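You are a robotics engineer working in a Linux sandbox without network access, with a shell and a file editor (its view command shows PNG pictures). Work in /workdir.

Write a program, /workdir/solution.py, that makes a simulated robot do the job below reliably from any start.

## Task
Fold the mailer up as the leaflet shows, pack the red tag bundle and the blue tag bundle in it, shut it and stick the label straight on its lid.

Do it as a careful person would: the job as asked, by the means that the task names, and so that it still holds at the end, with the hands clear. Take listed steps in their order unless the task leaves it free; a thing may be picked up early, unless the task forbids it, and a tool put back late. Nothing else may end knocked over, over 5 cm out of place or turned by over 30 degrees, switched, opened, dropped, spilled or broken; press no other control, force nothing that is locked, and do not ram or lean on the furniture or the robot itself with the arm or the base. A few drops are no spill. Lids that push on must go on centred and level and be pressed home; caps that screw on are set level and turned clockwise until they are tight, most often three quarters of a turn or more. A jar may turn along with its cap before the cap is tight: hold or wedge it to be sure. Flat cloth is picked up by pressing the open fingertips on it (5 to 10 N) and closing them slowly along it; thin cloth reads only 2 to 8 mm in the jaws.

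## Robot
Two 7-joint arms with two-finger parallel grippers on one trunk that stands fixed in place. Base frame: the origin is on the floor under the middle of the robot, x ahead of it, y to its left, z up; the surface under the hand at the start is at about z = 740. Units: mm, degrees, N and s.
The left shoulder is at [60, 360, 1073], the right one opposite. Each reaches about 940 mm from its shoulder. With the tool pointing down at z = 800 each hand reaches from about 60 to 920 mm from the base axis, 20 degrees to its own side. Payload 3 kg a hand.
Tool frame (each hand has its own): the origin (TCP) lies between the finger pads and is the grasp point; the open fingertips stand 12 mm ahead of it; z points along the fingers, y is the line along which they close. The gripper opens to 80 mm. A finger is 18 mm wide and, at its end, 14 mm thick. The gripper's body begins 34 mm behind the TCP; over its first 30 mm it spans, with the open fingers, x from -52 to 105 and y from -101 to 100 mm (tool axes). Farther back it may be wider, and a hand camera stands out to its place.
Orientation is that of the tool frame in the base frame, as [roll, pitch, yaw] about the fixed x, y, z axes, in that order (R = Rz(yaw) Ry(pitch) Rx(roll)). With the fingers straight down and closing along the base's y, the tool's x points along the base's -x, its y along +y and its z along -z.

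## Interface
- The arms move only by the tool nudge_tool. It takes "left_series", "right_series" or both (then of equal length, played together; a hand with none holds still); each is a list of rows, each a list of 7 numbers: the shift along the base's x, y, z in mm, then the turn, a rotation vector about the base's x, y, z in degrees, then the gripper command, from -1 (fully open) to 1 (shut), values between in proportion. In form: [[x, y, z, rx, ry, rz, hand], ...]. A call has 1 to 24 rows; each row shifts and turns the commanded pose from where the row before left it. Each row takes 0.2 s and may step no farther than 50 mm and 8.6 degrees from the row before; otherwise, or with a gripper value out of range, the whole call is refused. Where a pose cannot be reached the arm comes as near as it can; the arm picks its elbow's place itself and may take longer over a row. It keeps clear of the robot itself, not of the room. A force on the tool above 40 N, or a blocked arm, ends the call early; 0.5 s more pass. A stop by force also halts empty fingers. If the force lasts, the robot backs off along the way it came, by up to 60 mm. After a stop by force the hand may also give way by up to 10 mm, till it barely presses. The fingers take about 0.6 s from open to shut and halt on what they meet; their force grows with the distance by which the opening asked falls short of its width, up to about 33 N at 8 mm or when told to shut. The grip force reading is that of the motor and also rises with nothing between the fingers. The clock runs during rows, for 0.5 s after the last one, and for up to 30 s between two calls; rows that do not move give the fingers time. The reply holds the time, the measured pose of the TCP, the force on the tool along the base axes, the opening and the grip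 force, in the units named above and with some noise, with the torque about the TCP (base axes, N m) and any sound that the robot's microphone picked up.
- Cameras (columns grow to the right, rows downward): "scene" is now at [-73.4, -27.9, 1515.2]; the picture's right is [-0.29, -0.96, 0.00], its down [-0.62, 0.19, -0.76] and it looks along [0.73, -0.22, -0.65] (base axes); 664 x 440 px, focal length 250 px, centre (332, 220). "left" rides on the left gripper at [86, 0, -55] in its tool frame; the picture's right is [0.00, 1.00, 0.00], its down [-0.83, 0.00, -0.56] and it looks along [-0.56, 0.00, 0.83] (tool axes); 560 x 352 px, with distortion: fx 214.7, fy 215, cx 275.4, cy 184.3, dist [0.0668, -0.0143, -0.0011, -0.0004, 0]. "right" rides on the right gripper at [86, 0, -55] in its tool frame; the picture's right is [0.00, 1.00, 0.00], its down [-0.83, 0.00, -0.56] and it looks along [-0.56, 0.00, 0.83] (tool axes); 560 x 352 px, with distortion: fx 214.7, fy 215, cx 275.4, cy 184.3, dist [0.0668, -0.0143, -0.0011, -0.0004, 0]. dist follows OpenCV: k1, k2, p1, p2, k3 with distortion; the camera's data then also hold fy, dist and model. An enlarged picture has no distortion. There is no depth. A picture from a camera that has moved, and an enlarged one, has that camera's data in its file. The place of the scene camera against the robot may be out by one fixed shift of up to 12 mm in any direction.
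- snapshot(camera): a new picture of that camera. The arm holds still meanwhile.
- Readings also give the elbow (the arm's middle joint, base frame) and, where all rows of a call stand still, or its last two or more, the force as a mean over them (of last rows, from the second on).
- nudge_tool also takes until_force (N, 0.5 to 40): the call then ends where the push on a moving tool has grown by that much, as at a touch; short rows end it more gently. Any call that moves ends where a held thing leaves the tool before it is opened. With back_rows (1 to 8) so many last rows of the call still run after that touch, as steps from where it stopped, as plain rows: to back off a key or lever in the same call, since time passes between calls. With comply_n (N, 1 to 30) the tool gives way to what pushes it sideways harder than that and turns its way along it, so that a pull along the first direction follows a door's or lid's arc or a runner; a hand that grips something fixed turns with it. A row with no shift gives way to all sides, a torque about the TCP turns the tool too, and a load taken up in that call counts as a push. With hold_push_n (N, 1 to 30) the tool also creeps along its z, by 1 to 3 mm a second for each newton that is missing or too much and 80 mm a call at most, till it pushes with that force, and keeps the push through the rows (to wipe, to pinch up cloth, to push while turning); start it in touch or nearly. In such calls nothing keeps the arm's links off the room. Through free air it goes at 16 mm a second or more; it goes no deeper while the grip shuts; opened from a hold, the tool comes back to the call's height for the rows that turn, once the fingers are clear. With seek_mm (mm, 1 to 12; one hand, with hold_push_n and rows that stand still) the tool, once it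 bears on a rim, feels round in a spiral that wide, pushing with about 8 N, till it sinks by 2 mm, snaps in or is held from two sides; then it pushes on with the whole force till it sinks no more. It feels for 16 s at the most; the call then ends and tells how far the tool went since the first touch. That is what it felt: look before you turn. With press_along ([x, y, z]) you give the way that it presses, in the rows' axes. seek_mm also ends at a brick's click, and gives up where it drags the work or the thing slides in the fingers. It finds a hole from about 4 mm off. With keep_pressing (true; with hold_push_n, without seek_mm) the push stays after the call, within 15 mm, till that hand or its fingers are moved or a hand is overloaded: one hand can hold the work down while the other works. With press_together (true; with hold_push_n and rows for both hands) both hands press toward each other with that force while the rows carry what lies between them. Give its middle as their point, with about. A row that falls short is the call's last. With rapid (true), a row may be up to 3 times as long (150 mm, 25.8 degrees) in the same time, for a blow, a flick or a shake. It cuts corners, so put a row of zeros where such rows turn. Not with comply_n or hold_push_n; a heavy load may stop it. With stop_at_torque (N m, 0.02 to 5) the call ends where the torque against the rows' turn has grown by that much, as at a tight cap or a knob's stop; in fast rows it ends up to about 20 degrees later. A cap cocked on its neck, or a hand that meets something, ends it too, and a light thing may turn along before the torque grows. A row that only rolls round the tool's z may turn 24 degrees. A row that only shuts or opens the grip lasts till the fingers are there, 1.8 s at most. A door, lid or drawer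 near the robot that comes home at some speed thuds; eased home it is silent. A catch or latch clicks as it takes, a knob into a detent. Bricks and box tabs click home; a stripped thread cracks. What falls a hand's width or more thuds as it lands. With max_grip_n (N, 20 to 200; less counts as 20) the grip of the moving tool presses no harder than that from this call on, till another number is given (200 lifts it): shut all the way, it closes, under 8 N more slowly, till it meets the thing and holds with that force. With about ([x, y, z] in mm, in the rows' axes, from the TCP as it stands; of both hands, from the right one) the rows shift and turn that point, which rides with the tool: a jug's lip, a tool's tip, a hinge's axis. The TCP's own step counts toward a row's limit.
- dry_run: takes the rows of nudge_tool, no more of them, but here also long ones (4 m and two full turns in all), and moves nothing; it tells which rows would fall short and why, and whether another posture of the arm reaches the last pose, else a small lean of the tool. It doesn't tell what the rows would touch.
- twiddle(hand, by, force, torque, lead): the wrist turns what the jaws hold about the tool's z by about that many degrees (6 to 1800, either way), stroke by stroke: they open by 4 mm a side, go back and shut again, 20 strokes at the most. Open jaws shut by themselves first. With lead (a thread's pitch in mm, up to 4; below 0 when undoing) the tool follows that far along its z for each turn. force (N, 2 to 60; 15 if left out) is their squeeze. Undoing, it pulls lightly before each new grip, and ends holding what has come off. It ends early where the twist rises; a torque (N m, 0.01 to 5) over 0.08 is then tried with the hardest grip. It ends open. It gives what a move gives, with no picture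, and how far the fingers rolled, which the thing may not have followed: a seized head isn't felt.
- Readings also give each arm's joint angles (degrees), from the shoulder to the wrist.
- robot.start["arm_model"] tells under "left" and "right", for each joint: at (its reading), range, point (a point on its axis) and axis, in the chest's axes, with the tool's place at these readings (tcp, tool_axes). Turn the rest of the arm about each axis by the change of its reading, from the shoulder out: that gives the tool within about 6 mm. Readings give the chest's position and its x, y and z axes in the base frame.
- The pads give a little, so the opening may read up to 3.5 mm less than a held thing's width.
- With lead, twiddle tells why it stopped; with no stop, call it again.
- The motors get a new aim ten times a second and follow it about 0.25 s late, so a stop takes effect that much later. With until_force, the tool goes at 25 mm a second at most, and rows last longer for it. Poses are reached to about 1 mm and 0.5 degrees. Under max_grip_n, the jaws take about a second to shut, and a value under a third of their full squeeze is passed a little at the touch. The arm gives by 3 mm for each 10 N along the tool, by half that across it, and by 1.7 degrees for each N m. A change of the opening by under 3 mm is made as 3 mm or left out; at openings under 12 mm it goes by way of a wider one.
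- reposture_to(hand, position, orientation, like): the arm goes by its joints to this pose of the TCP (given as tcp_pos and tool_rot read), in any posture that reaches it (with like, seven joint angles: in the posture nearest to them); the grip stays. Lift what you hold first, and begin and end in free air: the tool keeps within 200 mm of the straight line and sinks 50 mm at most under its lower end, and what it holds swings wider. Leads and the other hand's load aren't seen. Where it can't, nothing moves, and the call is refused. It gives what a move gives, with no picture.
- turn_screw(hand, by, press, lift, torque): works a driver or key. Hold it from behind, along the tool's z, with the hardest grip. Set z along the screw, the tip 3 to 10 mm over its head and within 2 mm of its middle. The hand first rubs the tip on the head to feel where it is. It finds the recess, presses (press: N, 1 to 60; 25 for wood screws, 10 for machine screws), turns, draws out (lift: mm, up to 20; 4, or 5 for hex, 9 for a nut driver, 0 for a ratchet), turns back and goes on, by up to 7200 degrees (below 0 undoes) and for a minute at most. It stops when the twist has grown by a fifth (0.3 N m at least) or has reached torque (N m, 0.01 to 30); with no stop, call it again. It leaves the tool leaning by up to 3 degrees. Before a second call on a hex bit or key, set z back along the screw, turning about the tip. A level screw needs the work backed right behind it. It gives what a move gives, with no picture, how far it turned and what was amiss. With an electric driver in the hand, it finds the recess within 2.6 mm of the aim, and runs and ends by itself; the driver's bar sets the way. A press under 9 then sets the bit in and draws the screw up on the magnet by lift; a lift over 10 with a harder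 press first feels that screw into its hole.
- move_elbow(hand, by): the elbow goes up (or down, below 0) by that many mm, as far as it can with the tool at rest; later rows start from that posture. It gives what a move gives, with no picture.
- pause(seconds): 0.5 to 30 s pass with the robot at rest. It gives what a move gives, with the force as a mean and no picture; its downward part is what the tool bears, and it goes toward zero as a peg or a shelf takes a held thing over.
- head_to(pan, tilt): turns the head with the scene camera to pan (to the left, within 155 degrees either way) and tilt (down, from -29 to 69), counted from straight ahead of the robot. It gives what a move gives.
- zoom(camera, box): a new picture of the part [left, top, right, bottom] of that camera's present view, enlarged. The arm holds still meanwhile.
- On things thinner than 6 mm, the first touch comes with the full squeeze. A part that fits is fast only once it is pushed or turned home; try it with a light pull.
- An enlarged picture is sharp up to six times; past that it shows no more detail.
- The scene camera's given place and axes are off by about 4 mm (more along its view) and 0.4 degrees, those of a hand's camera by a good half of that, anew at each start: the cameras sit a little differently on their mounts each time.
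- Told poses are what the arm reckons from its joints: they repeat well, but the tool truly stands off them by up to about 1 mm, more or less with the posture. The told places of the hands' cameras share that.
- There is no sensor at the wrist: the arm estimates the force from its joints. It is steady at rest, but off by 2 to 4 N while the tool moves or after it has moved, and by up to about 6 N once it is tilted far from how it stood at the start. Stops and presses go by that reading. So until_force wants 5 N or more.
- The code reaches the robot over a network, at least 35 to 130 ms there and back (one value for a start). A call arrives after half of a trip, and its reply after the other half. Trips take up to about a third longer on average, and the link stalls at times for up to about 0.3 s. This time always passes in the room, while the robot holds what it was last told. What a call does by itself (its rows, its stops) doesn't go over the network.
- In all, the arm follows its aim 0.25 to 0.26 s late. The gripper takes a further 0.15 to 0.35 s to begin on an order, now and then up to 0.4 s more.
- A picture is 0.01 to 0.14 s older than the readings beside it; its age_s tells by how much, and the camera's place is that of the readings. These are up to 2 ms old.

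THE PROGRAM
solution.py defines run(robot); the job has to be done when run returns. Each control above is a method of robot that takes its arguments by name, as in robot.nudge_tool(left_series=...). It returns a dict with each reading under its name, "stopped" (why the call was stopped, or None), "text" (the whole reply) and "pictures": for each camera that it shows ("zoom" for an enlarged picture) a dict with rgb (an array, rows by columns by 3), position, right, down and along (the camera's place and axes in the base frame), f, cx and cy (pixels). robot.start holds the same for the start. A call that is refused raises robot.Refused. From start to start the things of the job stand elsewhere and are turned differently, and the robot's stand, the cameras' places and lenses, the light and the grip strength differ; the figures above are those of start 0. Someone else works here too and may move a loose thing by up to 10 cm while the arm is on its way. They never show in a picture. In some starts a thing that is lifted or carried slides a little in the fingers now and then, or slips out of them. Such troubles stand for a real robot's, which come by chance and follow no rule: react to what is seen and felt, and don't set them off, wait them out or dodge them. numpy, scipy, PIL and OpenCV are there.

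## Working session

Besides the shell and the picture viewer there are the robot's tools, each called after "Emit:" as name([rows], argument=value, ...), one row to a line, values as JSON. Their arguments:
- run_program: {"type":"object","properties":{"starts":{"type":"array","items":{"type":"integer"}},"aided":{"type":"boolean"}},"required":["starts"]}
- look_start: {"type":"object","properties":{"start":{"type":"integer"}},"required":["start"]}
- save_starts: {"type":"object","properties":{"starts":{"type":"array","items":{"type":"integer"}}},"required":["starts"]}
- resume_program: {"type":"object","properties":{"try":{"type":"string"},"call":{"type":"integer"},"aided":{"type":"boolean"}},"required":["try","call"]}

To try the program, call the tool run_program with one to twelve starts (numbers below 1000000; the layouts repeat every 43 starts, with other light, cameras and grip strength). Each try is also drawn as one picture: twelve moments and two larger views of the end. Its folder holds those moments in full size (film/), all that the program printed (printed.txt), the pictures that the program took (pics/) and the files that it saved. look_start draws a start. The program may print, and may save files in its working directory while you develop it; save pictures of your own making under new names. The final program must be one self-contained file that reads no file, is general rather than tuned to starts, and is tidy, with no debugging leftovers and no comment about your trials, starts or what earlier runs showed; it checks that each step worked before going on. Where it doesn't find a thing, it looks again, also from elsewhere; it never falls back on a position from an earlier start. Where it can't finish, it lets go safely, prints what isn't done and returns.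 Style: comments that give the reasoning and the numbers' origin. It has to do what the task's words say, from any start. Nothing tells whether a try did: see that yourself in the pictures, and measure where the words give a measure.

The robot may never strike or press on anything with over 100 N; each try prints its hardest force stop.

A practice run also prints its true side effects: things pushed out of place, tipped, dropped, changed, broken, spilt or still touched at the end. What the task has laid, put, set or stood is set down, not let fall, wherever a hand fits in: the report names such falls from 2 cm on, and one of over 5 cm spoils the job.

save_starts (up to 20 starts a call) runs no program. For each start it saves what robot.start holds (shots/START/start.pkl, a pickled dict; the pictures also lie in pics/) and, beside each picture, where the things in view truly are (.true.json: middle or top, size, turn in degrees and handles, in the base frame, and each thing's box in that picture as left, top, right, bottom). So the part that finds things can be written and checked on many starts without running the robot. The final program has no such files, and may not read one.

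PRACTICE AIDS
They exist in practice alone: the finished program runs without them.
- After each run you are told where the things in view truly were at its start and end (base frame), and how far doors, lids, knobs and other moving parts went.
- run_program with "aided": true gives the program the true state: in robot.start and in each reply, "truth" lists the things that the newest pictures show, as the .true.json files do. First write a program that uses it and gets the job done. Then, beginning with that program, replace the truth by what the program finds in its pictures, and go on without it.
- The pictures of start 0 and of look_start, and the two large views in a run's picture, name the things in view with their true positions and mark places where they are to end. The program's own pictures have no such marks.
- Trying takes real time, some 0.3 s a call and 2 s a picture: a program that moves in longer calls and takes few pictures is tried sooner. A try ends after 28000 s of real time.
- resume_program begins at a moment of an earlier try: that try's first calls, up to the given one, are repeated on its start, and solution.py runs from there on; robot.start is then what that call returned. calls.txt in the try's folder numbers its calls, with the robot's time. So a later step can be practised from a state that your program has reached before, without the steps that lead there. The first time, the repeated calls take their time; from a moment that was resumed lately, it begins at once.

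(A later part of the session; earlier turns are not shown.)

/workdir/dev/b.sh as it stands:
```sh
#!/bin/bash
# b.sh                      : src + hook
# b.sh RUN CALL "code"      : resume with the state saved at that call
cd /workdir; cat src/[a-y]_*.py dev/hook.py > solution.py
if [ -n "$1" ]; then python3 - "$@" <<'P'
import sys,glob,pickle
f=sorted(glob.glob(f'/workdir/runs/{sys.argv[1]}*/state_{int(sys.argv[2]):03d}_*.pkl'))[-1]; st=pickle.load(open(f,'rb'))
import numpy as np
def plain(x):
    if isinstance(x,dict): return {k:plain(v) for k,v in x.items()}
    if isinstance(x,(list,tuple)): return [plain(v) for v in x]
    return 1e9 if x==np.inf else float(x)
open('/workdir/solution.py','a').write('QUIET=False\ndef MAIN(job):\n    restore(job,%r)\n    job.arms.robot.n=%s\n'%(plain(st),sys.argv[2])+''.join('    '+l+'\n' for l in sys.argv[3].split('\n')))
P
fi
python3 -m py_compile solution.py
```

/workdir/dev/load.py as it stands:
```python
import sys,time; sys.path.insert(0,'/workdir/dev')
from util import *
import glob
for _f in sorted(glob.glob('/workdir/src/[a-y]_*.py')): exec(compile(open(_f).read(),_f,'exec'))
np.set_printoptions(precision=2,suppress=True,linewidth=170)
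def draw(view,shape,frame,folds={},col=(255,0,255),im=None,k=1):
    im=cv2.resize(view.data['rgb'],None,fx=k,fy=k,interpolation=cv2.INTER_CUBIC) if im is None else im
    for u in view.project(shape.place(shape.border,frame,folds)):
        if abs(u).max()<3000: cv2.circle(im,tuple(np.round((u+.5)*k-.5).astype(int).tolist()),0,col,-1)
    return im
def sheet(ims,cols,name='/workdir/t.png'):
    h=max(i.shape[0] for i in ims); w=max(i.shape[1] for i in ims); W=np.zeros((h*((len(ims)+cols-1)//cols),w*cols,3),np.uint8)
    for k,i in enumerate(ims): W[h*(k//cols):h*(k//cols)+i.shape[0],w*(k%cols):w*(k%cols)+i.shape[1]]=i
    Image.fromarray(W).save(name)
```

```bash
cd /workdir; sed -n 205,250p src/e_job.py; cat src/c_vision.py
```

```text
    The flap trails that plane by `lag` degrees; `back` withdraws the hand along the flap.
    """
    s = SIDE[hand]
    section = Section(box(s * x, DEPTH, height), box.way(0, -1), box.way(s, 0))
    u = -(WALL + LID) * cos(fold) - (40 + back) * cos(fold - lag)
    h = (WALL + LID) * sin(fold) + (40 + back) * sin(fold - lag)
    return section.pose(u, h + HALF_CARD, fold - lag - 90, opening, pitch=pitch)


def holder(box, hand, opening=0, height=0):
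    """The pinch that holds the lid upright, with the wrist leaning away from the other hand.

    The lid's crease gives by 4 degrees, so the back wall then leans out by 2 or 3: the side walls'
    tops only fit between front and back wall while these do not lean in.
    """
    return tuck_pinch(box, hand, 90.3, opening, height, lag=-1.2, pitch=25)


def ear_pose(box, hand, end, wall, fold, radius, height, opening, across=0, ahead=0, yaw=None, pitch=0):
    """A tool point (see Section.pose) on an ear, `radius` from its crease and `height` up the wall.

    `end` is 1 for the back wall and -1 for the front one, which stands at `wall` degrees.
    """
    s, yaw = SIDE[hand], fold if yaw is None else yaw
    up = box.way(0, end * cos(wall), sin(wall))
    along = lambda a: box.way(s * cos(a), -end * sin(wall) * sin(a), cos(wall) * sin(a))
    axes = tool_axes(-up * cos(pitch) - along(yaw) * sin(pitch), end * along(yaw))
    point = box(85 * s, DEPTH * end, HALF_CARD) + up * height + along(fold) * radius
    return Pose(point - along(yaw - 90) * across - axes[:, 2] * ahead, axes, opening)


def wall_grip(box, hand, opening=0, height=44):
    return Pose(box(85 * SIDE[hand], -8, height), downward(box.way(0, -1)), opening)


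class Folding(Bundles):
    """Folding the blank into an open box.

    A crease keeps about two thirds of what it is bent beyond 14 degrees, so whatever has to
    stand by itself is bent well past its place and then let back.
    """

    def pinches(self, hand, what):
        if not 1.5 < self.arms.opening(hand) < 6:       # the card reads 2.8 mm, empty jaws 0
            raise Trouble(f'the {hand} hand has not got the {what}')
# ------------------------------------------------------------------ seeing

class View:
    """A picture, its camera and what its colours say."""

    def __init__(self, data, mount=np.zeros(6)):
        self.data, self.mount = data, mount
        self.height, self.width = data['rgb'].shape[:2]
        self.rgb = cv2.GaussianBlur(data['rgb'].astype(np.float32), (0, 0), .7)
        r, g, b = np.moveaxis(self.rgb + 6, 2, 0)      # the 6 quiets the grain in dark places
        # Log ratios to green do not change with the light's strength. Typical (red, blue): table (-0.33, -0.27),
        # card (0.2, -0.33), red tags (1.1, 0.1), blue tags (-0.4, 0.42), paper (0.02, -0.03).
        red, blue = np.log(r / g), np.log(b / g)
        self.value = self.rgb.max(2)
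        green = (red < -.12) & (blue < 0) & (self.value > 30)
        if green.mean() > .02:      # the well-lit part of the table tells the camera's colour cast
            green &= g >= np.median(g[green])
            red, blue = red - np.median(red[green]) - .33, blue - np.median(blue[green]) - .27
        self.table = (red < -.09) & (blue < -.07) & (blue > -.57) & (self.value > 15)
        self.green = self.table & (red + blue < -.3)      # the room's walls are a paler green
        self.card = (red > .02) & (red < .7) & (blue < -.16) & (self.value > 25)
        self.red = (red > .55) & (blue > -.2)
        self.blue = (blue > .24) & (red < -.05) & (self.value > 45)
        self.paper = (abs(red - .04) < .18) & (abs(blue) < .15) & (self.value > 85)
        self.warmth = r - g

    def camera(self, mount=None):
        """Place and axes of the camera, set right by `mount`: a shift and a turn (degrees) in its own axes."""
        mount = self.mount if mount is None else mount
        axes = np.array([self.data[k] for k in ('right', 'down', 'along')], float)
        return (self.data['position'] + mount[:3] @ axes,
                Rotation.from_rotvec(np.radians(mount[3:])).as_matrix() @ axes)

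    def project(self, points, mount=None):
        """Pixels of base points; those behind or far beside the camera land well outside the picture."""
        place, axes = self.camera(mount)
        x, y, z = np.moveaxis((points - place) @ axes.T, -1, 0)
        x, y = x / np.maximum(z, 1), y / np.maximum(z, 1)
        if self.data.get('dist') is not None:
            k1, k2, p1, p2, k3 = self.data['dist']
            r2 = np.minimum(x * x + y * y, 3)
            scale = 1 + r2 * (k1 + r2 * (k2 + r2 * k3))
            cx, cy = np.clip(x, -2, 2), np.clip(y, -2, 2)
            x, y = (x * scale + 2 * p1 * cx * cy + p2 * (r2 + 2 * cx * cx),
                    y * scale + 2 * p2 * cx * cy + p1 * (r2 + 2 * cy * cy))
        f = self.data['f']
        return np.stack([self.data['cx'] + f * x, self.data['cy'] + self.data.get('fy', f) * y], -1)

    @staticmethod
    def sample(image, pixels):
        return ndimage.map_coordinates(image.astype(np.float32), [pixels[..., 1], pixels[..., 0]], order=1)

    def cover(self, polygons):
        """The pixels that these faces cover."""
        mask = np.zeros((self.height, self.width), np.uint8)
        for polygon in polygons:
            rim = np.concatenate([np.linspace(a, b, 4, endpoint=False) for a, b in zip(polygon, np.roll(polygon, -1, 0))])
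            cv2.fillPoly(mask, [np.round(np.clip(self.project(rim), -2e4, 2e4) * 16).astype(np.int32)], 1, shift=4)
        return mask

    def from_above(self, image, z=0.0):
        """The image as it lies on the level z above the table, on the grid MAP."""
        return self.sample(image, self.project(MAP + Z * z))


CELL = 3.0          # mm; about one pixel of the scene camera on the table
MAP = np.stack([*np.meshgrid(np.arange(150, 1100, CELL), np.arange(-750, 700, CELL), indexing='ij')], -1)
MAP = np.dstack([MAP, np.full(MAP.shape[:2], TABLE)])


def search(view, score, shape, folds, guess, reach, swing):
    """The place within `reach` mm and `swing` degrees of the guess where the shape covers most of `score`."""
    points = shape.place(shape.inside, Frame(0, 0, 0), folds) - Z * TABLE
    while reach > 3:
        shifts = np.linspace(-reach, reach, 2 * int(np.clip(reach / 22, 4, 20)) + 1)
        shifts = np.array([(guess.x + x, guess.y + y, TABLE) for x in shifts for y in shifts])
        turns = np.linspace(-swing, swing, 2 * int(np.clip(swing / 10, 3, 18)) + 1)
        means = np.array([view.sample(score, view.project(
            shifts[:, None] + points @ Frame(0, 0, guess.yaw + a).axes.T)).mean(1) for a in turns])
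        # Near-equal places are averaged, because the points keep off the border and so leave some play.
        a, k = np.unravel_index(means.argmax(), means.shape)
        close = np.argwhere(means >= means.max() - .002)
        close = close[(abs(close[:, 0] - a) <= 2) & (np.linalg.norm(shifts[close[:, 1]] - shifts[k], axis=1) < 25)]
        guess = Frame(*shifts[close[:, 1], :2].mean(0), guess.yaw + turns[close[:, 0]].mean())
        reach, swing = 1.2 * (shifts[1, 1] - shifts[0, 1]), 1.2 * (turns[1] - turns[0])
    return guess, means.max()


def match_border(view, shape, frame, folds, colours, reach):
    """Pair the shape's outline in the picture with steps from the thing's colour to its ground's.

    Gives the border rows that found a step within `reach` pixels, the step's pixel and the way across it.
    """
    thing, ground, contrast = colours(view)
    rows = shape.border
    pixels = view.project(shape.place(rows, frame, folds))
    along = view.project(shape.place(np.c_[rows[:, 0], rows[:, 1:4] + rows[:, 4:]], frame, folds)) - pixels
    across = along[:, ::-1] * (1, -1) / np.maximum(np.linalg.norm(along, axis=1), 1e-6)[:, None]
    cover = view.cover(shape.polygons(frame, folds))
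    ahead, behind = view.sample(cover, pixels + 1.6 * across), view.sample(cover, pixels - 1.6 * across)
    across *= np.sign(behind - ahead)[:, None]
    keep = (abs(ahead - behind) > .6) & (abs(pixels - (view.width / 2, view.height / 2)) <
                                         (view.width / 2 - 6, view.height / 2 - 6)).all(1)
    rows, pixels, across = rows[keep], pixels[keep], across[keep]
    offsets = np.arange(-reach - 5, reach + 5.1, .5)
    line = pixels[:, None] + offsets[:, None] * across[:, None]
    thing, ground, contrast = (view.sample(image, line) for image in (thing, ground, contrast))
    # At each offset: the thing 2 to 5 pixels inward, its ground as far outward, and the level midway between.
    count = len(offsets) - 20
    inward = lambda a: np.mean([a[:, k:k + count] for k in range(0, 7, 2)], 0)
    outward = lambda a: np.mean([a[:, k:k + count] for k in range(14, 21, 2)], 0)
    level = contrast[:, 10:-10] - (inward(contrast) + outward(contrast)) / 2
    good = (inward(thing) > .6) & (outward(ground) > .6)
    crossing = good[:, :-1] & (level[:, :-1] > 0) & (level[:, 1:] <= 0)
    offsets = offsets[10:-11] + .5 * level[:, :-1] / np.maximum(level[:, :-1] - level[:, 1:], 1e-6)
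    nearest = np.where(crossing, abs(offsets), np.inf).argmin(1)
    offsets, found = offsets[np.arange(len(rows)), nearest], crossing.any(1)
    return rows[found], (pixels + offsets[:, None] * across)[found], across[found]


def card_on_table(view):
    return view.card, view.table, view.warmth


class Fit:
    """A shape laid on its outline in some views.

    `loose` gives, for each fold to be measured along with the place, how many degrees its guess may be off.
    With `mounts` (one camera name for each view) those cameras' mounting errors are solved for too.
    """

    def __init__(self, views, shape, frame, folds=None, loose=None, colours=card_on_table,
                 reaches=(12, 6, 3, 2), mounts=()):
        folds, loose, names = folds or {}, loose or {}, sorted(set(mounts))
        start = np.array([frame.x, frame.y, frame.yaw, *(folds[k] for k in loose), *np.zeros(6 * len(names))])
        # A hand camera is said to be off by about 2 mm and 0.25 degrees.
        spread = np.array([30, 30, 15, *loose.values(), *[2, 2, 3, .25, .25, .25] * len(names)])

        def unpack(state):
            self.frame = Frame(*state[:3])
            self.folds = {**folds, **dict(zip(loose, state[3:]))}
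            self.mounts = dict(zip(names, state[3 + len(loose):].reshape(-1, 6)))
            for view, name in zip(views, mounts):
                view.mount = self.mounts[name]

        def misses(state):
            unpack(state)
            return np.concatenate([
                ((view.project(shape.place(rows, self.frame, self.folds)) - pixels) * across).sum(1)
                for view, (rows, pixels, across) in zip(views, pairs)])

        state = start
        for reach in reaches:
            unpack(state)
            pairs = [match_border(view, shape, self.frame, self.folds, colours, reach) for view in views]
            # Neighbouring points err alike, so each counts for less than its half pixel of scatter suggests.
            state = optimize.least_squares(
                lambda s: np.r_[misses(s) / 2, (s - start) / spread], state,
                loss='soft_l1', f_scale=reach / 8, x_scale=spread, max_nfev=12).x
        close = abs(misses(state)) < 1.2
        parts = np.concatenate([rows[:, 0] for rows, _, _ in pairs]).astype(int)
        self.support = int(close.sum())
        self.seen = dict(zip(PANELS, np.bincount(parts[close], minlength=len(PANELS))))
        # The share of the thing's surface where the ground shows instead: near zero if the fit is right.
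        inside = shape.place(shape.inside, self.frame, self.folds)
        self.bare = max(view.sample(colours(view)[1], view.project(inside)).mean() for view in views)


def patches(mask):
    """(frame, length, width) of each patch of a mask on the grid MAP; the frame's x runs along the length."""
    mask = cv2.morphologyEx(mask.astype(np.uint8), cv2.MORPH_CLOSE, np.ones((5, 5), np.uint8))   # closes over print
    mask = cv2.morphologyEx(mask, cv2.MORPH_OPEN, cv2.getStructuringElement(cv2.MORPH_ELLIPSE, (7, 7)))  # drops glints
    labels, count = ndimage.label(mask)
    for k in range(1, count + 1):
        (x, y), (a, b), yaw = cv2.minAreaRect(MAP[labels == k][:, :2].astype(np.float32))
        yield Frame(x, y, yaw + 90 * (b > a)), max(a, b) + CELL, min(a, b) + CELL


def see_edge(view):
    """x of the table's front edge, which runs square to the robot; None if too little of it shows."""
    green = view.from_above(view.green) > .5
    other = (view.from_above(np.ones_like(view.green)) > .5) & ~green
    # Every place votes that has 24 mm of green beyond it and as much of something else before it.
    begins = np.all([np.roll(green, -k, 0) & np.roll(other, k + 1, 0) for k in range(8)], 0)
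    votes = (begins & (abs(MAP[..., 1]) < 550))[8:-8].sum(1)
    x = MAP[8:-8, 0, 0] - CELL / 2
    peak = np.convolve(votes, np.ones(5), 'same').argmax()
    near = abs(x - x[peak]) < 7
    if votes[near].sum() < 80:
        return None
    # From in front, the green begins at the foot of the top's front face.
    x, place = np.average(x[near], weights=votes[near]), view.camera()[0]
    return x + max(x - place[0], 0) * TOP_THICKNESS / (place[2] - TABLE)


def see_leaflet(view, edge):
    """x of the nearest point of the leaflet, the one white patch much larger than the label; or infinity."""
    before_robot = (MAP[..., 0] > edge + 100) & (abs(MAP[..., 1]) < 320)
    labels, count = ndimage.label(ndimage.binary_opening((view.from_above(view.paper) > .5) & before_robot, np.ones((3, 3))))
    return min([np.inf, *(MAP[labels == k][:, 0].min() for k in range(1, count + 1)
                          if (labels == k).sum() * CELL ** 2 > 12000)])


def see_bundles(view, colour, edge):
    """Frames of the patches on the table that have a bundle's colour and size, the likeliest first."""
    found = [(abs(length - 92) + abs(width - 39), frame) for frame, length, width
             in patches(view.from_above(getattr(view, colour), BUNDLE_HEIGHT) > .5)
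             if 60 < length < 112 and 25 < width < 56 and frame.x > edge - 20]
    return [fit_bundle(view, colour, frame, BUNDLE_HEIGHT).frame for _, frame in sorted(found, key=lambda f: f[0])]


def fit_bundle(view, colour, frame, z, loose=None):
    mask = getattr(view, colour)
    channel = view.rgb[..., 0 if colour == 'red' else 2]
    return Fit([view], BUNDLE, frame, {'z': z, 'tip': 0}, loose,
               lambda v: (mask, ~mask, channel - v.rgb[..., 1]), (12, 6, 3))


def fit_label(view, frame, z):
    return Fit([view], LABEL, frame, {'z': z}, None,
               lambda v: (v.paper, ~v.paper, v.rgb.min(2)), (12, 8, 4, 2))


def see_label(view):
    """Frame of the label, with its free end toward -y; or None. It is the white patch on a near-black block."""
    value, table, paper = (view.from_above(image, FEEDER_HEIGHT) for image in (view.value, view.table, view.paper))
    best, most = None, .55
    for frame, length, width in patches(paper > .5):
        if not (62 < length < 112 and 45 < width < 100):       # the feeder's shiny peeling edge may widen it
            continue
        near = np.linalg.norm(MAP[..., :2] - frame.origin[:2], axis=-1) < 110
        dark = (value[near] < .4 * np.median(value[near & (paper > .5)])) & (table[near] < .5)
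        for yaw in range(-150, -29, 3):     # the feeder faces whoever works here
            guess = Frame(frame.x, frame.y, yaw)
            x, y, _ = guess.to_own(MAP[near]).T
            # The block's top shows beside the label's fixed half and beyond that end.
            top = (abs(x) < 54) & (abs(y - 42) < 45) & ((abs(x) > 33) | (y > 46))
            share = dark[top].mean() * (1 + paper[near][(abs(x) < 30) & (abs(y) < 42)].mean()) / 2
            if share > most:
                best, most = guess, share
    return best and fit_label(view, best, FEEDER_HEIGHT).frame


def see_blank(view, edge):
    """Fit of the flat blank, wherever it lies on the table; or None."""
    # The floor is as brown as the card, so what lies before the edge counts neither for nor against a place.
    rim = [(edge, y) for y in np.linspace(-900, 900, 25)] + [(1500, 900), (1500, -900)]
    top = view.cover([np.array([(x, y, TABLE) for x, y in rim])])
    score = view.card * top - view.table.astype(float)
    frame, share = search(view, score, MAILER, {}, Frame(edge + 190, -50, 0), 380, 180)
    fit = Fit([view], MAILER, frame)
    return fit if share > .4 and fit.support > 120 and fit.bare < .04 else None
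```

```bash
cd /workdir; cat src/b_card.py | head -5; ls runs | tail -12; cat runs/110_start1/log.txt | tail -20; tail -30 runs/110_start1/calls.txt | cut -c1-150; cat dev/mont.py dev/ed.py
```

```text
# ------------------------------------------------------------------ the mailer's shape
# Own axes: origin in the middle of the floor panel, x to the right, y toward the lid.
# All sizes are measured on top views of the flat blank.

HALF_CARD = 1.25    # half the card's thickness; creases lie this high above the table
108_start9
109_start1
109_start9
110_start1
110_start34
110_start6
111_start34
112_start34
113_start34
114_start34
115_start34
116_start34
182 ears l
  191 measure l err -1.5,-1.9,-0.7 n149 b0.00 LO~47 | BW=89 LOW=46 RBE=90 RIW=90 RWT=89
191 raise_side l
   !199 ['heard: click, click']
203 roll_side l
  206 measure l err -0.5,-1.7,-0.6 n171 b0.01  | LBE=90 LFE=90 LIW=89 LOW=90 LWT=90 RBE=90 RWT=89
212 wing l
  217 measure r err -1.6,0.7,-0.3 n163 b0.00  | LBE=90 LLW=88 LWT=90 RBE=90 RFE=90 RIW=90 ROW=90 RWT=89
223 wing r
224 wings
236 crease_tuck q [ -4. -21.   2. 147.   1.  54.  -2.]
  241 take_bundle b 1.5,0.4,-0.7 w37.4
247 pack b
  252 take_bundle r 1.3,0.6,-0.5 w38.9
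257 pack r
  259 measure r err -0.4,0.3,-0.5 n159 b0.00 L~-13 T~59 | LFE=90 LIW=89 LLW=88 LOW=90 LWT=90 RBE=90 RFE=90 RIW=90 RLW=87 ROW=90 RWT=89
  274 measure r err -1.8,0.5,-0.6 n276 b0.00 L~86 | BW=91 FW=90 L=92 RBE=90 RFE=90 RIW=90 RLW=89 ROW=90 RWT=89 TF=88
274 shut q [ 23.   9.  -8. 138.   2.  33. -58.]
284 take_label q [-27.  15.  18. 131. -92.  33.  12.]
308 stick_label
279 605.7 s reposture_to
280 606.9 s nudge_tool
281 610.1 s nudge_tool
282 612.7 s nudge_tool
283 615.5 s nudge_tool
284 616.8 s nudge_tool
285 618.7 s reposture_to
286 621.7 s reposture_to
287 622.9 s nudge_tool
288 624.9 s nudge_tool
289 625.9 s nudge_tool
290 628.5 s nudge_tool
291 630.5 s nudge_tool
292 634.1 s nudge_tool
293 636.0 s nudge_tool
294 638.6 s reposture_to
295 639.4 s nudge_tool
296 641.1 s nudge_tool
297 642.1 s nudge_tool
298 645.1 s nudge_tool
299 645.9 s nudge_tool
300 646.9 s nudge_tool
301 649.9 s nudge_tool
302 651.3 s nudge_tool
303 652.3 s nudge_tool
304 655.3 s nudge_tool
305 656.1 s nudge_tool
306 657.1 s nudge_tool
307 660.1 s nudge_tool
308 661.7 s nudge_tool
import sys,glob,os
from PIL import Image,ImageDraw
# mont.py run cols scale names...
run=sorted(glob.glob(f'/workdir/runs/{sys.argv[1]}*'))[-1]; cols=int(sys.argv[2]); sc=float(sys.argv[3])
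names=sys.argv[4:]
fs=[]
for n in names: fs+=sorted(glob.glob(f'{run}/p_{n}.png'))
ims=[Image.open(f) for f in fs]
w=int(max(i.width for i in ims)*sc); h=int(max(i.height for i in ims)*sc)
W=Image.new('RGB',(w*cols,h*((len(ims)+cols-1)//cols)))
for k,(i,f) in enumerate(zip(ims,fs)):
    i=i.resize((int(i.width*sc),int(i.height*sc)),Image.LANCZOS); ImageDraw.Draw(i).text((4,2),os.path.basename(f)[2:-4],fill=(255,255,0)); W.paste(i,(w*(k%cols),h*(k//cols)))
W.save('/workdir/t.png')
def edit(f,*pairs):
    f='/workdir/'+f; s=open(f).read()
    for a,b in pairs:
        assert s.count(a)==1,(s.count(a),a); s=s.replace(a,b)
    open(f,'w').write(s)
def between(f,a,b,new):
    f='/workdir/'+f; s=open(f).read(); i=s.index(a); j=s.index(b,i) if b else len(s); open(f,'w').write(s[:i]+new+s[j:])
```

```bash
cd /workdir; dev/b.sh 110_start1 274 "def lab(tag):
    t=job.arms.robot.T.get('label'); print('     L',tag,t and {k:v for k,v in t.items() if k not in ('name','box')})
trace_all(job,cams=('right',),hs='r')
job.take_label(); lab('taken')
job.stick_label(); lab('end')"
```

```text
(no output)
```

Emit:
resume_program(try="runs/110_start1", call=274, aided=true)

```text
start 1: the program ran to its end; ended at 671 s after 67 calls; force stops 0; side effects: order label is still touched; picture: runs/117_start1/film.png
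truly, at the start (base frame, mm): mailer middle [617.0, -200.0, 741.0], turned -105.0 degrees; red tag bundle middle [562.0, 92.0, 748.0], turned 98.0 degrees; mailer inside top [621.0, -201.0, 743.0], turned -105.0 degrees; blue tag bundle middle [708.0, 180.0, 748.0], turned -44.0 degrees; label middle [648.0, -492.0, 815.0], turned -115.0 degrees; mailer right front ear middle [511.0, -284.0, 741.0], turned to -0.0 degrees (shut 90.0, open 0.0); mailer right wall top middle [579.0, -344.0, 741.0], turned to 0.0 degrees (shut 90.0, open 0.0); mailer right outer wall middle [587.0, -313.0, 741.0], turned to -0.0 degrees (shut 90.0, open 0.0); mailer right inner wall middle [571.0, -374.0, 741.0], turned to 0.0 degrees (shut 90.0, open 0.0); mailer right back ear middle [667.0, -326.0, 741.0], turned to 0.0 degrees (shut 90.0, open 0.0); mailer front wall middle [538.0, -179.0, 741.0], turned to 0.0 degrees (shut 90.0, open 0.0); mailer back wall middle [697.0, -221.0, 741.0], turned to -0.0 degrees (shut 90.0, open 0.0); label feeder middle [685.0, -510.0, 777.0], turned -115.0 degrees; mailer right lid wing middle [750.0, -337.0, 741.0], turned to 0.0 degrees (shut 90.0, open 0.0); mailer left front ear middle [567.0, -74.0, 741.0], turned to -0.0 degrees (shut 90.0, open 0.0); mailer lid middle [775.0, -242.0, 741.0], turned to -0.0 degrees (shut 90.0, open 0.0)
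truly, at the end (base frame, mm): mailer middle [594.0, -54.0, 741.0], turned -109.0 degrees; red tag bundle middle [603.0, -27.0, 751.0], turned 161.0 degrees; mailer inside top [598.0, -56.0, 743.0], turned -109.0 degrees; blue tag bundle middle [583.0, -84.0, 751.0], turned -19.0 degrees; label middle [485.0, -357.0, 990.0], turned -140.0 degrees; mailer left wall top middle [621.0, 26.0, 798.0], turned to 90.5 degrees (shut 90.0, open 0.0); mailer lid middle [594.0, -55.0, 796.0], turned to 91.5 degrees (shut 90.0, open 0.0); mailer left lid wing middle [620.0, 19.0, 775.0], turned to 88.9 degrees (shut 90.0, open 0.0); mailer left inner wall middle [620.0, 23.0, 770.0], turned to 88.8 degrees (shut 90.0, open 0.0); mailer left outer wall middle [622.0, 29.0, 770.0], turned to 89.5 degrees (shut 90.0, open 0.0); mailer left front ear middle [592.0, 36.0, 769.0], turned to 89.5 degrees (shut 90.0, open 0.0); mailer left back ear middle [650.0, 16.0, 768.0], turned to 89.5 degrees (shut 90.0, open 0.0); mailer tuck flap middle [545.0, -38.0, 769.0], turned to 88.0 degrees (shut 90.0, open 0.0); mailer front wall middle [542.0, -37.0, 770.0], turned to 89.5 degrees (shut 90.0, open 0.0); mailer back wall middle [644.0, -72.0, 770.0], turned to 90.9 degrees (shut 90.0, open 0.0); mailer right wall top middle [566.0, -135.0, 799.0], turned to 88.9 degrees (shut 90.0, open 0.0)
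truly, parts that move: mailer right front ear turns from 90 (shut) to 0 (open) degrees: -0 at the start, -58 to 137.2 on the way, 89.5 at the end; mailer right wall top turns from 90 (shut) to 0 (open) degrees: 0 at the start, -0.1 to 91.5 on the way, 88.9 at the end; mailer right outer wall turns from 90 (shut) to 0 (open) degrees: -0 at the start, -0 to 90.4 on the way, 89.5 at the end; mailer right inner wall turns from 90 (shut) to 0 (open) degrees: 0 at the start, 0 to 108.1 on the way, 90.4 at the end; mailer right back ear turns from 90 (shut) to 0 (open) degrees: 0 at the start, -7.8 to 129 on the way, 89.5 at the end; mailer front wall turns from 90 (shut) to 0 (open) degrees: 0 at the start, 0 to 157.3 on the way, 89.5 at the end; mailer back wall turns from 90 (shut) to 0 (open) degrees: -0 at the start, -0 to 91.3 on the way, 90.9 at the end; mailer right lid wing turns from 90 (shut) to 0 (open) degrees: 0 at the start, -1.3 to 153.8 on the way, 88.9 at the end
 290. ] e[-0.7  0.6 -0.7] F[1.5 0.5 0.2] w16.3 
       BW=91 FW=90 LBE=90 LFE=90 LIW=89 LLW=89 LOW=90 LWT=90 L=91 RLW=89 TF=88 @-1.8,0.5,-0.6 t0
  > t21m r [337.4 -15.5 289.9] e[ 0.4  0.1 -0.8] F[ 1.5 -0.1 -0.1] w16.3 
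       BW=91 FW=90 LLW=89 LWT=90 L=91 RFE=90 RIW=90 RLW=89 ROW=90 RWT=89 TF=88 @-1.8,0.5,-0.6 t0
  > t22m r [336.7 -15.3 290.1] e[-0.3  0.3 -0.6] F[ 1.6 -0.4  0.2] w16.3 
       BW=91 FW=90 LLW=89 LWT=90 L=91 RFE=90 RIW=90 RLW=89 ROW=90 RWT=89 TF=88 @-1.8,0.5,-0.6 t0
  > t23m r [336.9 -15.4 290.1] e[-0.2  0.3 -0.6] F[ 1.6 -0.2  0.2] w16.3 
       BW=91 FW=90 LLW=89 LWT=90 L=92 RFE=90 RIW=90 RLW=89 ROW=90 RWT=89 TF=88 @-0.8,0.8,-0.6 t0
  > t24m r [336.8 -15.4 290.1] e[-0.3  0.2 -0.6] F[ 1.8 -0.3  0.1] w16.3 
       BW=91 FW=90 LLW=89 L=92 RBE=90 RFE=90 RIW=90 RLW=89 ROW=90 RWT=89 TF=88 @-0.8,0.8,-0.6 t0
  > t25m r [336.9 -15.4 290.1] e[-0.2  0.3 -0.6] F[ 1.8 -0.3  0.1] w16.3 
       BW=91 FW=90 LLW=89 L=92 RBE=90 RFE=90 RIW=90 RLW=89 ROW=90 RWT=89 TF=88 @-0.8,0.8,-0.6 t0
  > t26m r [336.8 -15.3 290.1] e[-0.2  0.3 -0.6] F[ 1.7 -0.3  0.1] w16.3 
       BW=91 FW=90 LLW=89 L=92 RBE=90 RFE=90 RIW=90 RLW=89 ROW=90 RWT=89 TF=88 @-0.8,0.8,-0.6 t0
  > t27m r [336.9 -15.4 290.1] e[-0.2  0.3 -0.6] F[ 1.6 -0.2  0.1] w16.3 
       BW=91 FW=90 LLW=89 L=92 RBE=90 RFE=90 RIW=90 RLW=89 ROW=90 RWT=89 TF=88 @-0.8,0.8,-0.6 t0
  > t28m r [336.9 -15.4 290.1] e[-0.2  0.3 -0.6] F[ 1.7 -0.3  0.1] w16.3 
       BW=91 FW=90 LLW=89 L=92 RBE=90 RFE=90 RIW=90 RLW=89 ROW=90 RWT=89 TF=88 @-0.8,0.8,-0.6 t0
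  > t29m r [336.8 -15.3 290.1] e[-0.2  0.3 -0.6] F[1.6 0.  0.2] w16.3 
       BW=91 FW=90 LLW=89 L=92 RBE=90 RFE=90 RIW=90 RLW=89 ROW=90 RWT=89 TF=88 @-1.1,1.8,-0.6 t0
  > t30m r [337.  -15.3 290.1] e[-0.1  0.3 -0.6] F[1.3 0.3 0.6] w16.3 
       BW=91 FW=90 LLW=89 LWT=90 L=92 RFE=90 RIW=90 RLW=89 ROW=90 RWT=89 TF=88 @-1.1,1.8,-0.6 t0
  > t31m r [337.1 -15.4 290.1] e[ 0.   0.2 -0.6] F[1.5 0.3 0.5] w16.3 
       BW=91 FW=90 LLW=89 LWT=90 L=92 RFE=90 RIW=90 RLW=89 ROW=90 RWT=89 TF=88 @-1.1,1.8,-0.6 t0
  > t32m r [336.9 -15.4 290.1] e[-0.2  0.3 -0.6] F[1.5 0.3 0.5] w16.3 
       BW=91 FW=90 LLW=89 LWT=90 L=92 RFE=90 RIW=90 RLW=89 ROW=90 RWT=89 TF=88 @-1.1,1.8,-0.6 t0
  > t33m r [336.5 -15.1 289.9] e[-0.5  0.6 -0.8] F[1.6 0.9 0.1] w16.3 
       BW=91 FW=90 LBE=90 LFE=90 LIW=89 LLW=89 LOW=90 LWT=90 L=92 RWT=89 TF=88 @-1.1,1.8,-0.6 t0
341 stick_label
     L end {'centre': [485.0, -357.0, 990.0], 'size': [60.0, 85.0, 0.0], 'yaw': -140.0, 'tilt': 90, 'foot_top_z': [940.0, 1040.0]}
```

```bash
cd /workdir; grep -A0 '>' runs/117_start1/log.txt | head -20; grep ' L ' runs/117_start1/log.txt; python3 dev/mont.py 117 4 0.75 't0[2-9]*' 't1[0-9]*'
```

```text
  > t01s r [338.2 -15.2 290.6] e[0. 0. 0.] F[ 0.6 -1.6  0.2] w56.2 
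--
  > t02m r [407.4 193.3 198.7] e[-0.1 -0.9 -1.3] F[ 1.4 -0.8  0.4] w79.9 
--
  > t03s r [337.6 -15.9 290.4] e[0. 0. 0.] F[ 1.9 -0.1  0.3] w79.9 
--
  > t04s r [394.  145.7 139.8] e[0. 0. 0.] F[ 0.5 -0.7  1.4] w79.9 
--
  > t05m r [393.  145.6  85.9] e[-0.6 -0.3  0.4] F[ 0.2 -0.5  0.5] w52.2 
--
  > t06m r [397.2 180.5 115. ] e[0.  0.6 0.5] F[-0.1 -2.5 -1.1] w52.2 
--
  > t07m r [393.9 159.4  98.1] e[-1.2 -0.7  0.3] F[-1.1 -3.1  1.4] w0.4 
--
  > t08m r [396.2 176.7 144.2] e[-0.5  0.5 -0.4] F[ 0.6 -2.7 -0.4] w0.4 
--
  > t09m r [394.6 160.8 169.8] e[-0.5  0.5  0.3] F[ 0.2  0.6 -0.4] w0.4 
--
  > t10s r [ 70.4 -26.9 171. ] e[0. 0. 0.] F[-0.4 -1.1  0.1] w0.4 
--
     L taken {'centre': [644.0, -491.0, 876.0], 'size': [60.0, 85.0, 0.0], 'yaw': -115.0, 'tilt': 54, 'foot_top_z': [842.0, 910.0]}
     L end {'centre': [485.0, -357.0, 990.0], 'size': [60.0, 85.0, 0.0], 'yaw': -140.0, 'tilt': 90, 'foot_top_z': [940.0, 1040.0]}
```

View /workdir/t.png

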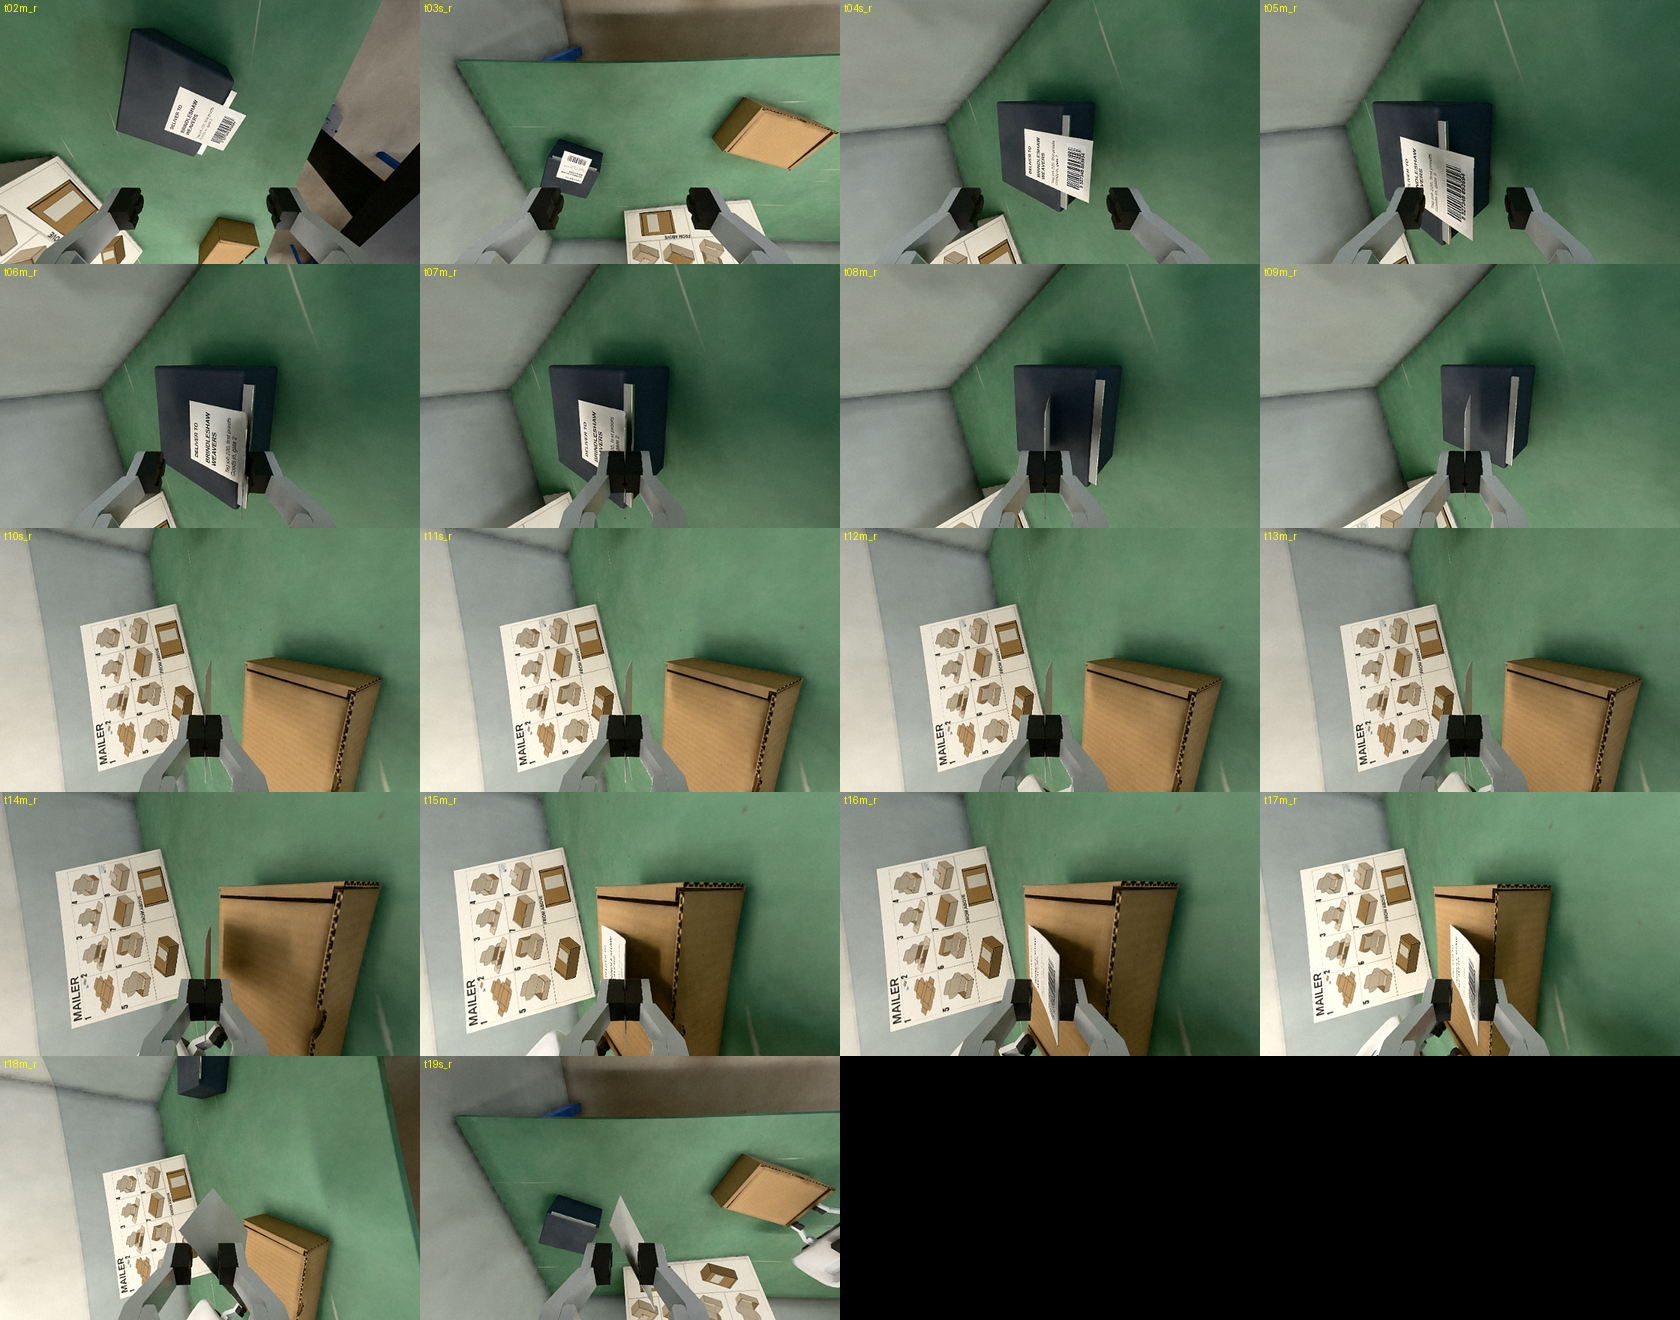

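```bash
cd /workdir; grep -A0 '>' runs/117_start1/log.txt | grep -v '^--' | sed -n 10,20p; ls runs/109_start9 | grep -v state | head; f=$(ls runs/109_start9/*.py 2>/dev/null| head -1); [ -n "$f" ] && sed -n '/^LABEL_PITCH/,/^class Job/p;/def take_label/,/def wings/p' $f; ls dev
```

```text
  > t10s r [ 70.4 -26.9 171. ] e[0. 0. 0.] F[-0.4 -1.1  0.1] w0.4 
  > t11s r [ 70.8 -26.5 170.8] e[ 0.4  0.3 -0.2] F[-1.  -0.  -0.2] w0.4 
  > t12m r [ 70.9 -26.7 170.9] e[ 0.5  0.2 -0.1] F[-1.1  0.1 -0.3] w0.4 
  > t13m r [ 70.7 -27.1 171.4] e[ 0.3 -0.2  0.4] F[-0.9  0.1 -0.2] w0.4 
  > t14m r [ 21.1 -25.7 126.6] e[0.6 0.6 0.6] F[ 0.1 -0.1  0.4] w0.4 
  > t15m r [ 20.8 -39.1  81.2] e[0.3 0.6 0.2] F[-0.5  1.2  0.5] w0.4 
  > t16m r [ 20.5 -35.4  88. ] e[0.  0.1 0.2] F[-0.5  0.2 -1.1] w16.3 
  > t17m r [ 21.  -65.4  88.3] e[0.5 0.1 0.5] F[1.6 0.3 1.9] w16.3 
  > t18m r [141.  -75.1 218.1] e[0.5 0.3 0.3] F[ 0.4 -1.2  0.4] w16.3 
  > t19s r [337.1 -15.6 290.7] e[0. 0. 0.] F[1.6 0.  0.2] w16.3 
  > t20m r [336.3 -15.  290. ] e[-0.7  0.6 -0.7] F[1.5 0.5 0.2] w16.3 
calls.txt
film
film.png
pics
printed.txt
solution.py
    def take_label(self):
        """Lift the label's free end on the lower pad till it lies flat there, pinch it and peel the label off."""
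        arms = self.arms
        self.rest('right')
        arms.go('right', [Pose(self.label(0, -20, 200), downward(-Y), 80)] * 2)
        self.label = see_label(arms.look('right'))
        roll = 58
        # The label bends 28 mm from its free end; that end rests 11 mm up the pad.
        section = Section(self.label(0, -14.2, FEEDER_HEIGHT - HALF_CARD), self.label.way(0, 1), self.label.way(1, 0))
        lift = lambda fold, opening: section.arc(28.3, fold, -roll, opening, -opening / 2, TIP - 11)
        outside = lift(-15, 44).shifted(self.label.way(0, -25))
        self.rest('right')
        arms.swing_to('right', outside.raised(70), (73, 65, -66, 119, 162, 6, -179))
        arms.settle('right', outside)
        arms.go('right', [lift(fold, 44) for fold in (-15, *steps(-15, 90 - roll, 8))], step=8)
        arms.go('right', [lift(90 - roll, opening) for opening in (36, 28, 20, 12, 4, 0, 0, 0, 0)])
        peel = lambda a: label_pinch(self.label, 42.5 - 73 * cos(a), 83.5 + 73 * sin(a), roll)
        arms.go('right', [peel(a) for a in (15, 30, 45)], step=5)
        arms.go('right', label_pinch(self.label, -20, 190, roll), step=10)

    def stick_label(self):
        arms, box = self.arms, self.box

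        def press(x, z, opening=46, lean=35):
            axes = downward(box.way(-1, 0), box.way(-1, 0), lean)
            return Pose(box(x, 0, z) - axes[:, 0] * 9 * (lean > 0), axes, opening).backed(TIP)

        lay = lambda a, up=0: label_pinch(box, 42.5 - 73 * cos(a), 59.5 + 73 * sin(a) + up, 58, 0, 20.5)
        arms.go('right', [lay(37, 70), lay(37, 15)])
        arms.swing_to('left', press(-70, 130), AT_ANCHOR)
        arms.settle('left', press(-70, 68))
        arms.go('left', [press(-70, 54)] * 2, step=3)
        arms.go('right', [lay(a) for a in steps(40, 11, 3)])
        last = lay(11)
        upper = last.axes[:, 1] * np.sign(last.axes[2, 1])
        arms.go('right', [last.shifted(upper * w / 2).opened(w) for w in (0, 4, 8, 12, 16, 16, 16)])
        arms.go('right', arms.aim['right'].shifted(box.way(0, -30)), step=2)
        arms.go('right', [arms.aim['right'].shifted(box.way(x, -10, z)) for x, z in ((0, 55), (150, 95))])
        arms.go('left', press(-70, 72))
        for x, opening in ((5, 46), (35, 46), (35, 0), (5, 0)):
            arms.go('left', press(x, 70, opening, 0))
            arms.settle('left', press(x, 70, opening, 0))
            arms.go('left', [press(x, 56, opening, 0)] * 3 + [press(x, 70, opening, 0)], step=3)
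        arms.go('left', [press(-60, 180, 80, 0)] * 2)

    def wings(self):
a1.py
a2.py
b.sh
card.py
chain.py
chk.py
col.py
dbg.py
e1.py
e2.py
e3.py
e4.py
e5.py
e6.py
e7.py
e8.py
e9.py
ed.py
fake.py
geo.py
hook.py
k1.py
k2.py
k3.py
k4.py
k5.py
k6.py
k7.py
kin.py
lab.py
lab2.py
lab3.py
lay.py
lay2.py
lay3.pkl
lay3.py
lib.py
load.py
mk.sh
mont.py
r.py
s1.py
s2.py
s3.py
s4.py
s5.py
sim.py
st2.py
sumchk.py
top.py
util.py
v1.py
v2.py
v3.py
v4.py
```

```bash
cd /workdir; cat dev/chk.py dev/dbg.py dev/sumchk.py; cat dev/lab2.py
```

```text
"""Offline clearance check: python3 dev/chk.py starts [V=1]"""
import sys,os,pickle
exec(open('/workdir/dev/load.py').read())
exec(open('/workdir/dev/fake.py').read().replace('class Refused','class Refused'))
def boxd(Q,lo,hi):
    d=np.maximum(np.array(lo)-Q,Q-np.array(hi)); return np.linalg.norm(np.maximum(d,0),axis=-1)+np.minimum(d.max(-1),0)
LAY=pickle.load(open('/workdir/dev/lay3.pkl','rb'))
class F2(Fake):
    parked=0
    def reset(s): super().reset(); s.log.update(feeder=999,leaf=999,plate=999,bundle=999)
    def watch(s):
        super().watch(); L=s.log; lay=s.lay
        for h in ARM:
            c=spheres(h,s.q[h],s.w[h]); P=c[:,:3]; r=c[:,3]
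            L['feeder']=min(L['feeder'],(boxd(lay['feeder'].to_own(P),(-60,-59,0),(60,59,75))-r).min())
            L['plate']=min(L['plate'],(boxd(P,(lay['edge']+108,lay['yp']-35,740),(lay['edge']+302,lay['yp']+110,765))-r).min())
            Q=lay['leaf'].to_own(P); u=Q[:,0]*cos(20)-Q[:,2]*sin(20); v=Q[:,0]*sin(20)+Q[:,2]*cos(20)
            L['leaf']=min(L['leaf'],(boxd(np.c_[u,Q[:,1],v],(0,-210,0),(150,210,282))-r).min())
            if getattr(s,'job',0) and s.parked:
                for b in s.job.bundles.values(): L['bundle']=min(L['bundle'],(boxd(b.to_own(P),(-46,-20,0),(46,20,17))-r).min())
        L['wall']=min(999,*[(c[:,1]-c[:,3]).min()-(lay['yp']-1067) for c in [spheres('right',s.q['right'],s.w['right'])]],L.get('w2',999)); L['w2']=L['wall']
    def report(s,tag):
        L=s.log; o=[]
        if L['gap'][0]<36: o.append('gap %.0f %s'%L['gap'])
        for h in ARM:
            if L[h][0]<8 and L[h][1]<8: o.append('%s %.0f@%d'%(h[0],*L[h]))
        for k,lim in(('feeder',15),('leaf',20),('plate',5),('wall',20),('low',10),('bundle',10)):
            if L[k]<lim: o.append('%s %.0f'%(k,L[k]))
        if L['err']>1: o.append('err %.0f'%L['err'])
        if VERB: print(tag,o,'gap %.0f'%L['gap'][0],*[str(s.q[h].round().astype(int).tolist()).replace(' ','') for h in ARM])
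        elif o: s.out.append(tag+':'+','.join(o))
        s.reset()
    def reply(s):
        r=super().reply()
        if getattr(s,'bundle',0) and s.w['left']<5: r['left_gripper_width']=39
        r['chest position']=[0,0,1073]; r['text']='heard: click, click'
        return r
    def nudge_tool(s,**k):
        if 'max_grip_n' in k: s.bundle=k['max_grip_n']<100
        return super().nudge_tool(**k)
def check(st):
    T=truth(st); lay=LAY[st]; fr=lambda n:Frame(*T[n]['centre'][:2],T[n]['yaw'])
    lay=dict(lay,feeder=Frame(*fr('label')(0,40)[:2],fr('label').yaw),leaf=Frame(*lay['leaf']))
    S=start(st); rb=F2({h:S[h+'_joint angles'] for h in ARM}); rb.lay=lay; rb.out=[]
    class J(Job):
        def survey(j):
            for h in HANDS: j.rest(h,460)
            j.edge=lay['edge']; j.leaflet=lay['foot']; j.box=fr('mailer'); j.label=fr('label'); j.bundles={c:fr(c+' tag bundle') for c in('red','blue')}
            j.arms.look=lambda c:None; next(j.hand_views()); rb.job=j
        def follow_blank(j): return 0
        def measure(j,*a,**k): pass
        def see_label_near(j,*a,**k): pass
    g=Job.run.__globals__
    job=J(rb); g['see_label']=lambda v:job.label; g['see_bundles']=lambda v,c,e:[job.bundles[c]]
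    class FakeFit:
        def __init__(f,views,shape,frame,*a,**k): f.frame=frame; f.support=999; f.bare=0; f.mounts={}
    g['Fit']=FakeFit
    def wrapm(n):
        f=getattr(job,n)
        def w(*a,**k):
            rb.report('>'+n); rb.parked=n not in('survey','park_bundles','pack','shut','take_label','stick_label'); r=f(*a,**k); rb.report(n+(' '+a[0][0] if a and isinstance(a[0],str) else '')); return r
        setattr(job,n,w)
    for n in 'survey park_bundles bring_to_edge calibrate front_wall take_lid crease_front back_wall ears raise_side roll_side change_sides wing crease_tuck pack shut take_label stick_label'.split(): wrapm(n)
    try: job.run()
    except Trouble as e: rb.out.append('TROUBLE '+str(e))
    return '%d e%d lf%d: '%(st,lay['edge'],lay['foot']-lay['edge'])+' | '.join(rb.out)
if __name__=='__main__':
    import multiprocessing as mp
    ss=range(43) if sys.argv[1]=='all' else list(map(int,sys.argv[1].split(',')))
    with mp.Pool(min(len(ss),os.cpu_count())) as p:
        for o in p.imap(check,ss): print(o)
"""python3 dev/dbg.py START step : per-call clearances"""
exec(open('/workdir/dev/chk.py').read().split("if __name__")[0])
import inspect
for nm in('nudge_tool','reposture_to'):
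    def nt(s,old=getattr(F2,nm),nm=nm,**k):
        fr=[f for f in inspect.stack() if f.function in sys.argv[2].split(',')]
        if fr: s.reset(); s.log['w2']=999
        r=old(s,**k)
        if fr: L=s.log; print(fr[0].lineno,nm[0],'gap %.0f %s'%L['gap'],'L%.0f@%d R%.0f@%d'%(*L['left'],*L['right']),'e%.0f wall%.0f leaf%.0f'%(L['err'],L['wall'],L['leaf']),*[str(s.q[h].round().astype(int).tolist()).replace(' ','') for h in ARM])
        return r
    setattr(F2,nm,nt)
check(int(sys.argv[1]))
import re,collections
D=collections.defaultdict(list)
for l in open('/tmp/chk.txt'):
    head,rest=(l.rstrip('\n')+' ').split(': ',1); s=head.split()[0]
    for part in rest.strip().split(' | '):
        if not part: continue
        if ':' not in part or 'TROUBLE' in part: D[part].append(s); continue
        tag,items=part.split(':',1)
        for it in items.split(','):
            m=re.match(r'(\w+) (-?\d+)(.*)',it); D[tag+' '+m[1]+m[3]].append('%s=%s'%(s,m[2]))
for k,v in sorted(D.items()):
    if len(v)>9 and '=' in v[0]: v.sort(key=lambda x:int(x.split('=')[1])); print(k,'n%d'%len(v),*v[:4],'..',v[-1])
    else: print(k,*v)
exec(open('/workdir/dev/lab.py').read().split("def best")[0])
def poses(label,roll,side,pitch):
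    section = Section(label(0, -14.2, FEEDER_HEIGHT - HALF_CARD), label.way(0, 1), label.way(side, 0))
    lift = lambda fold, opening: section.arc(28.3, fold, -roll, opening, -opening / 2, TIP - 11,pitch=pitch)
    out=lift(-15,50).shifted(label.way(0,-20))
    return [out,lift(90-roll,0).raised(60)]
HARD=[6,42,27,14,26,30,8,28,24,36,35,34,17,22,23,16]
LAB={s:Frame(*truth(s)['label']['centre'][:2],truth(s)['label']['yaw']) for s in HARD}
def best(cfg):
    side,roll,pitch=cfg; o=[]
    for st in HARD:
        ps=poses(LAB[st],roll,side,pitch); B=-99
        for q3 in(-60,-30,0,30):
          for q5 in(-150,-90,0,90,130):
            q0=np.array([-q3*.8,15,q3,145,q5,45,(90 if side>0 else -90)*(1 if q5 else 1)],float)
            q,e=A.ik(q0,ps[0].place,ps[0].axes,n=40)
            if e>1: continue
            r=score(q,ps,LAY[st])
            if r: B=max(B,min(r[0],r[1]/2,r[2]/2,r[3]/2,25))
        o.append(B)
    return '%2d r%d p%3d '%cfg+' '.join('%3.0f'%x for x in o)
if __name__=='__main__':
    import multiprocessing as mp
    print('            '+' '.join('%3d'%x for x in HARD))
    with mp.Pool(2) as p:
        for o in p.imap(best,[(s,r,p) for s in(1,) for r in(58,50,45,38) for p in(-20,-30,-40)]): print(o)
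```

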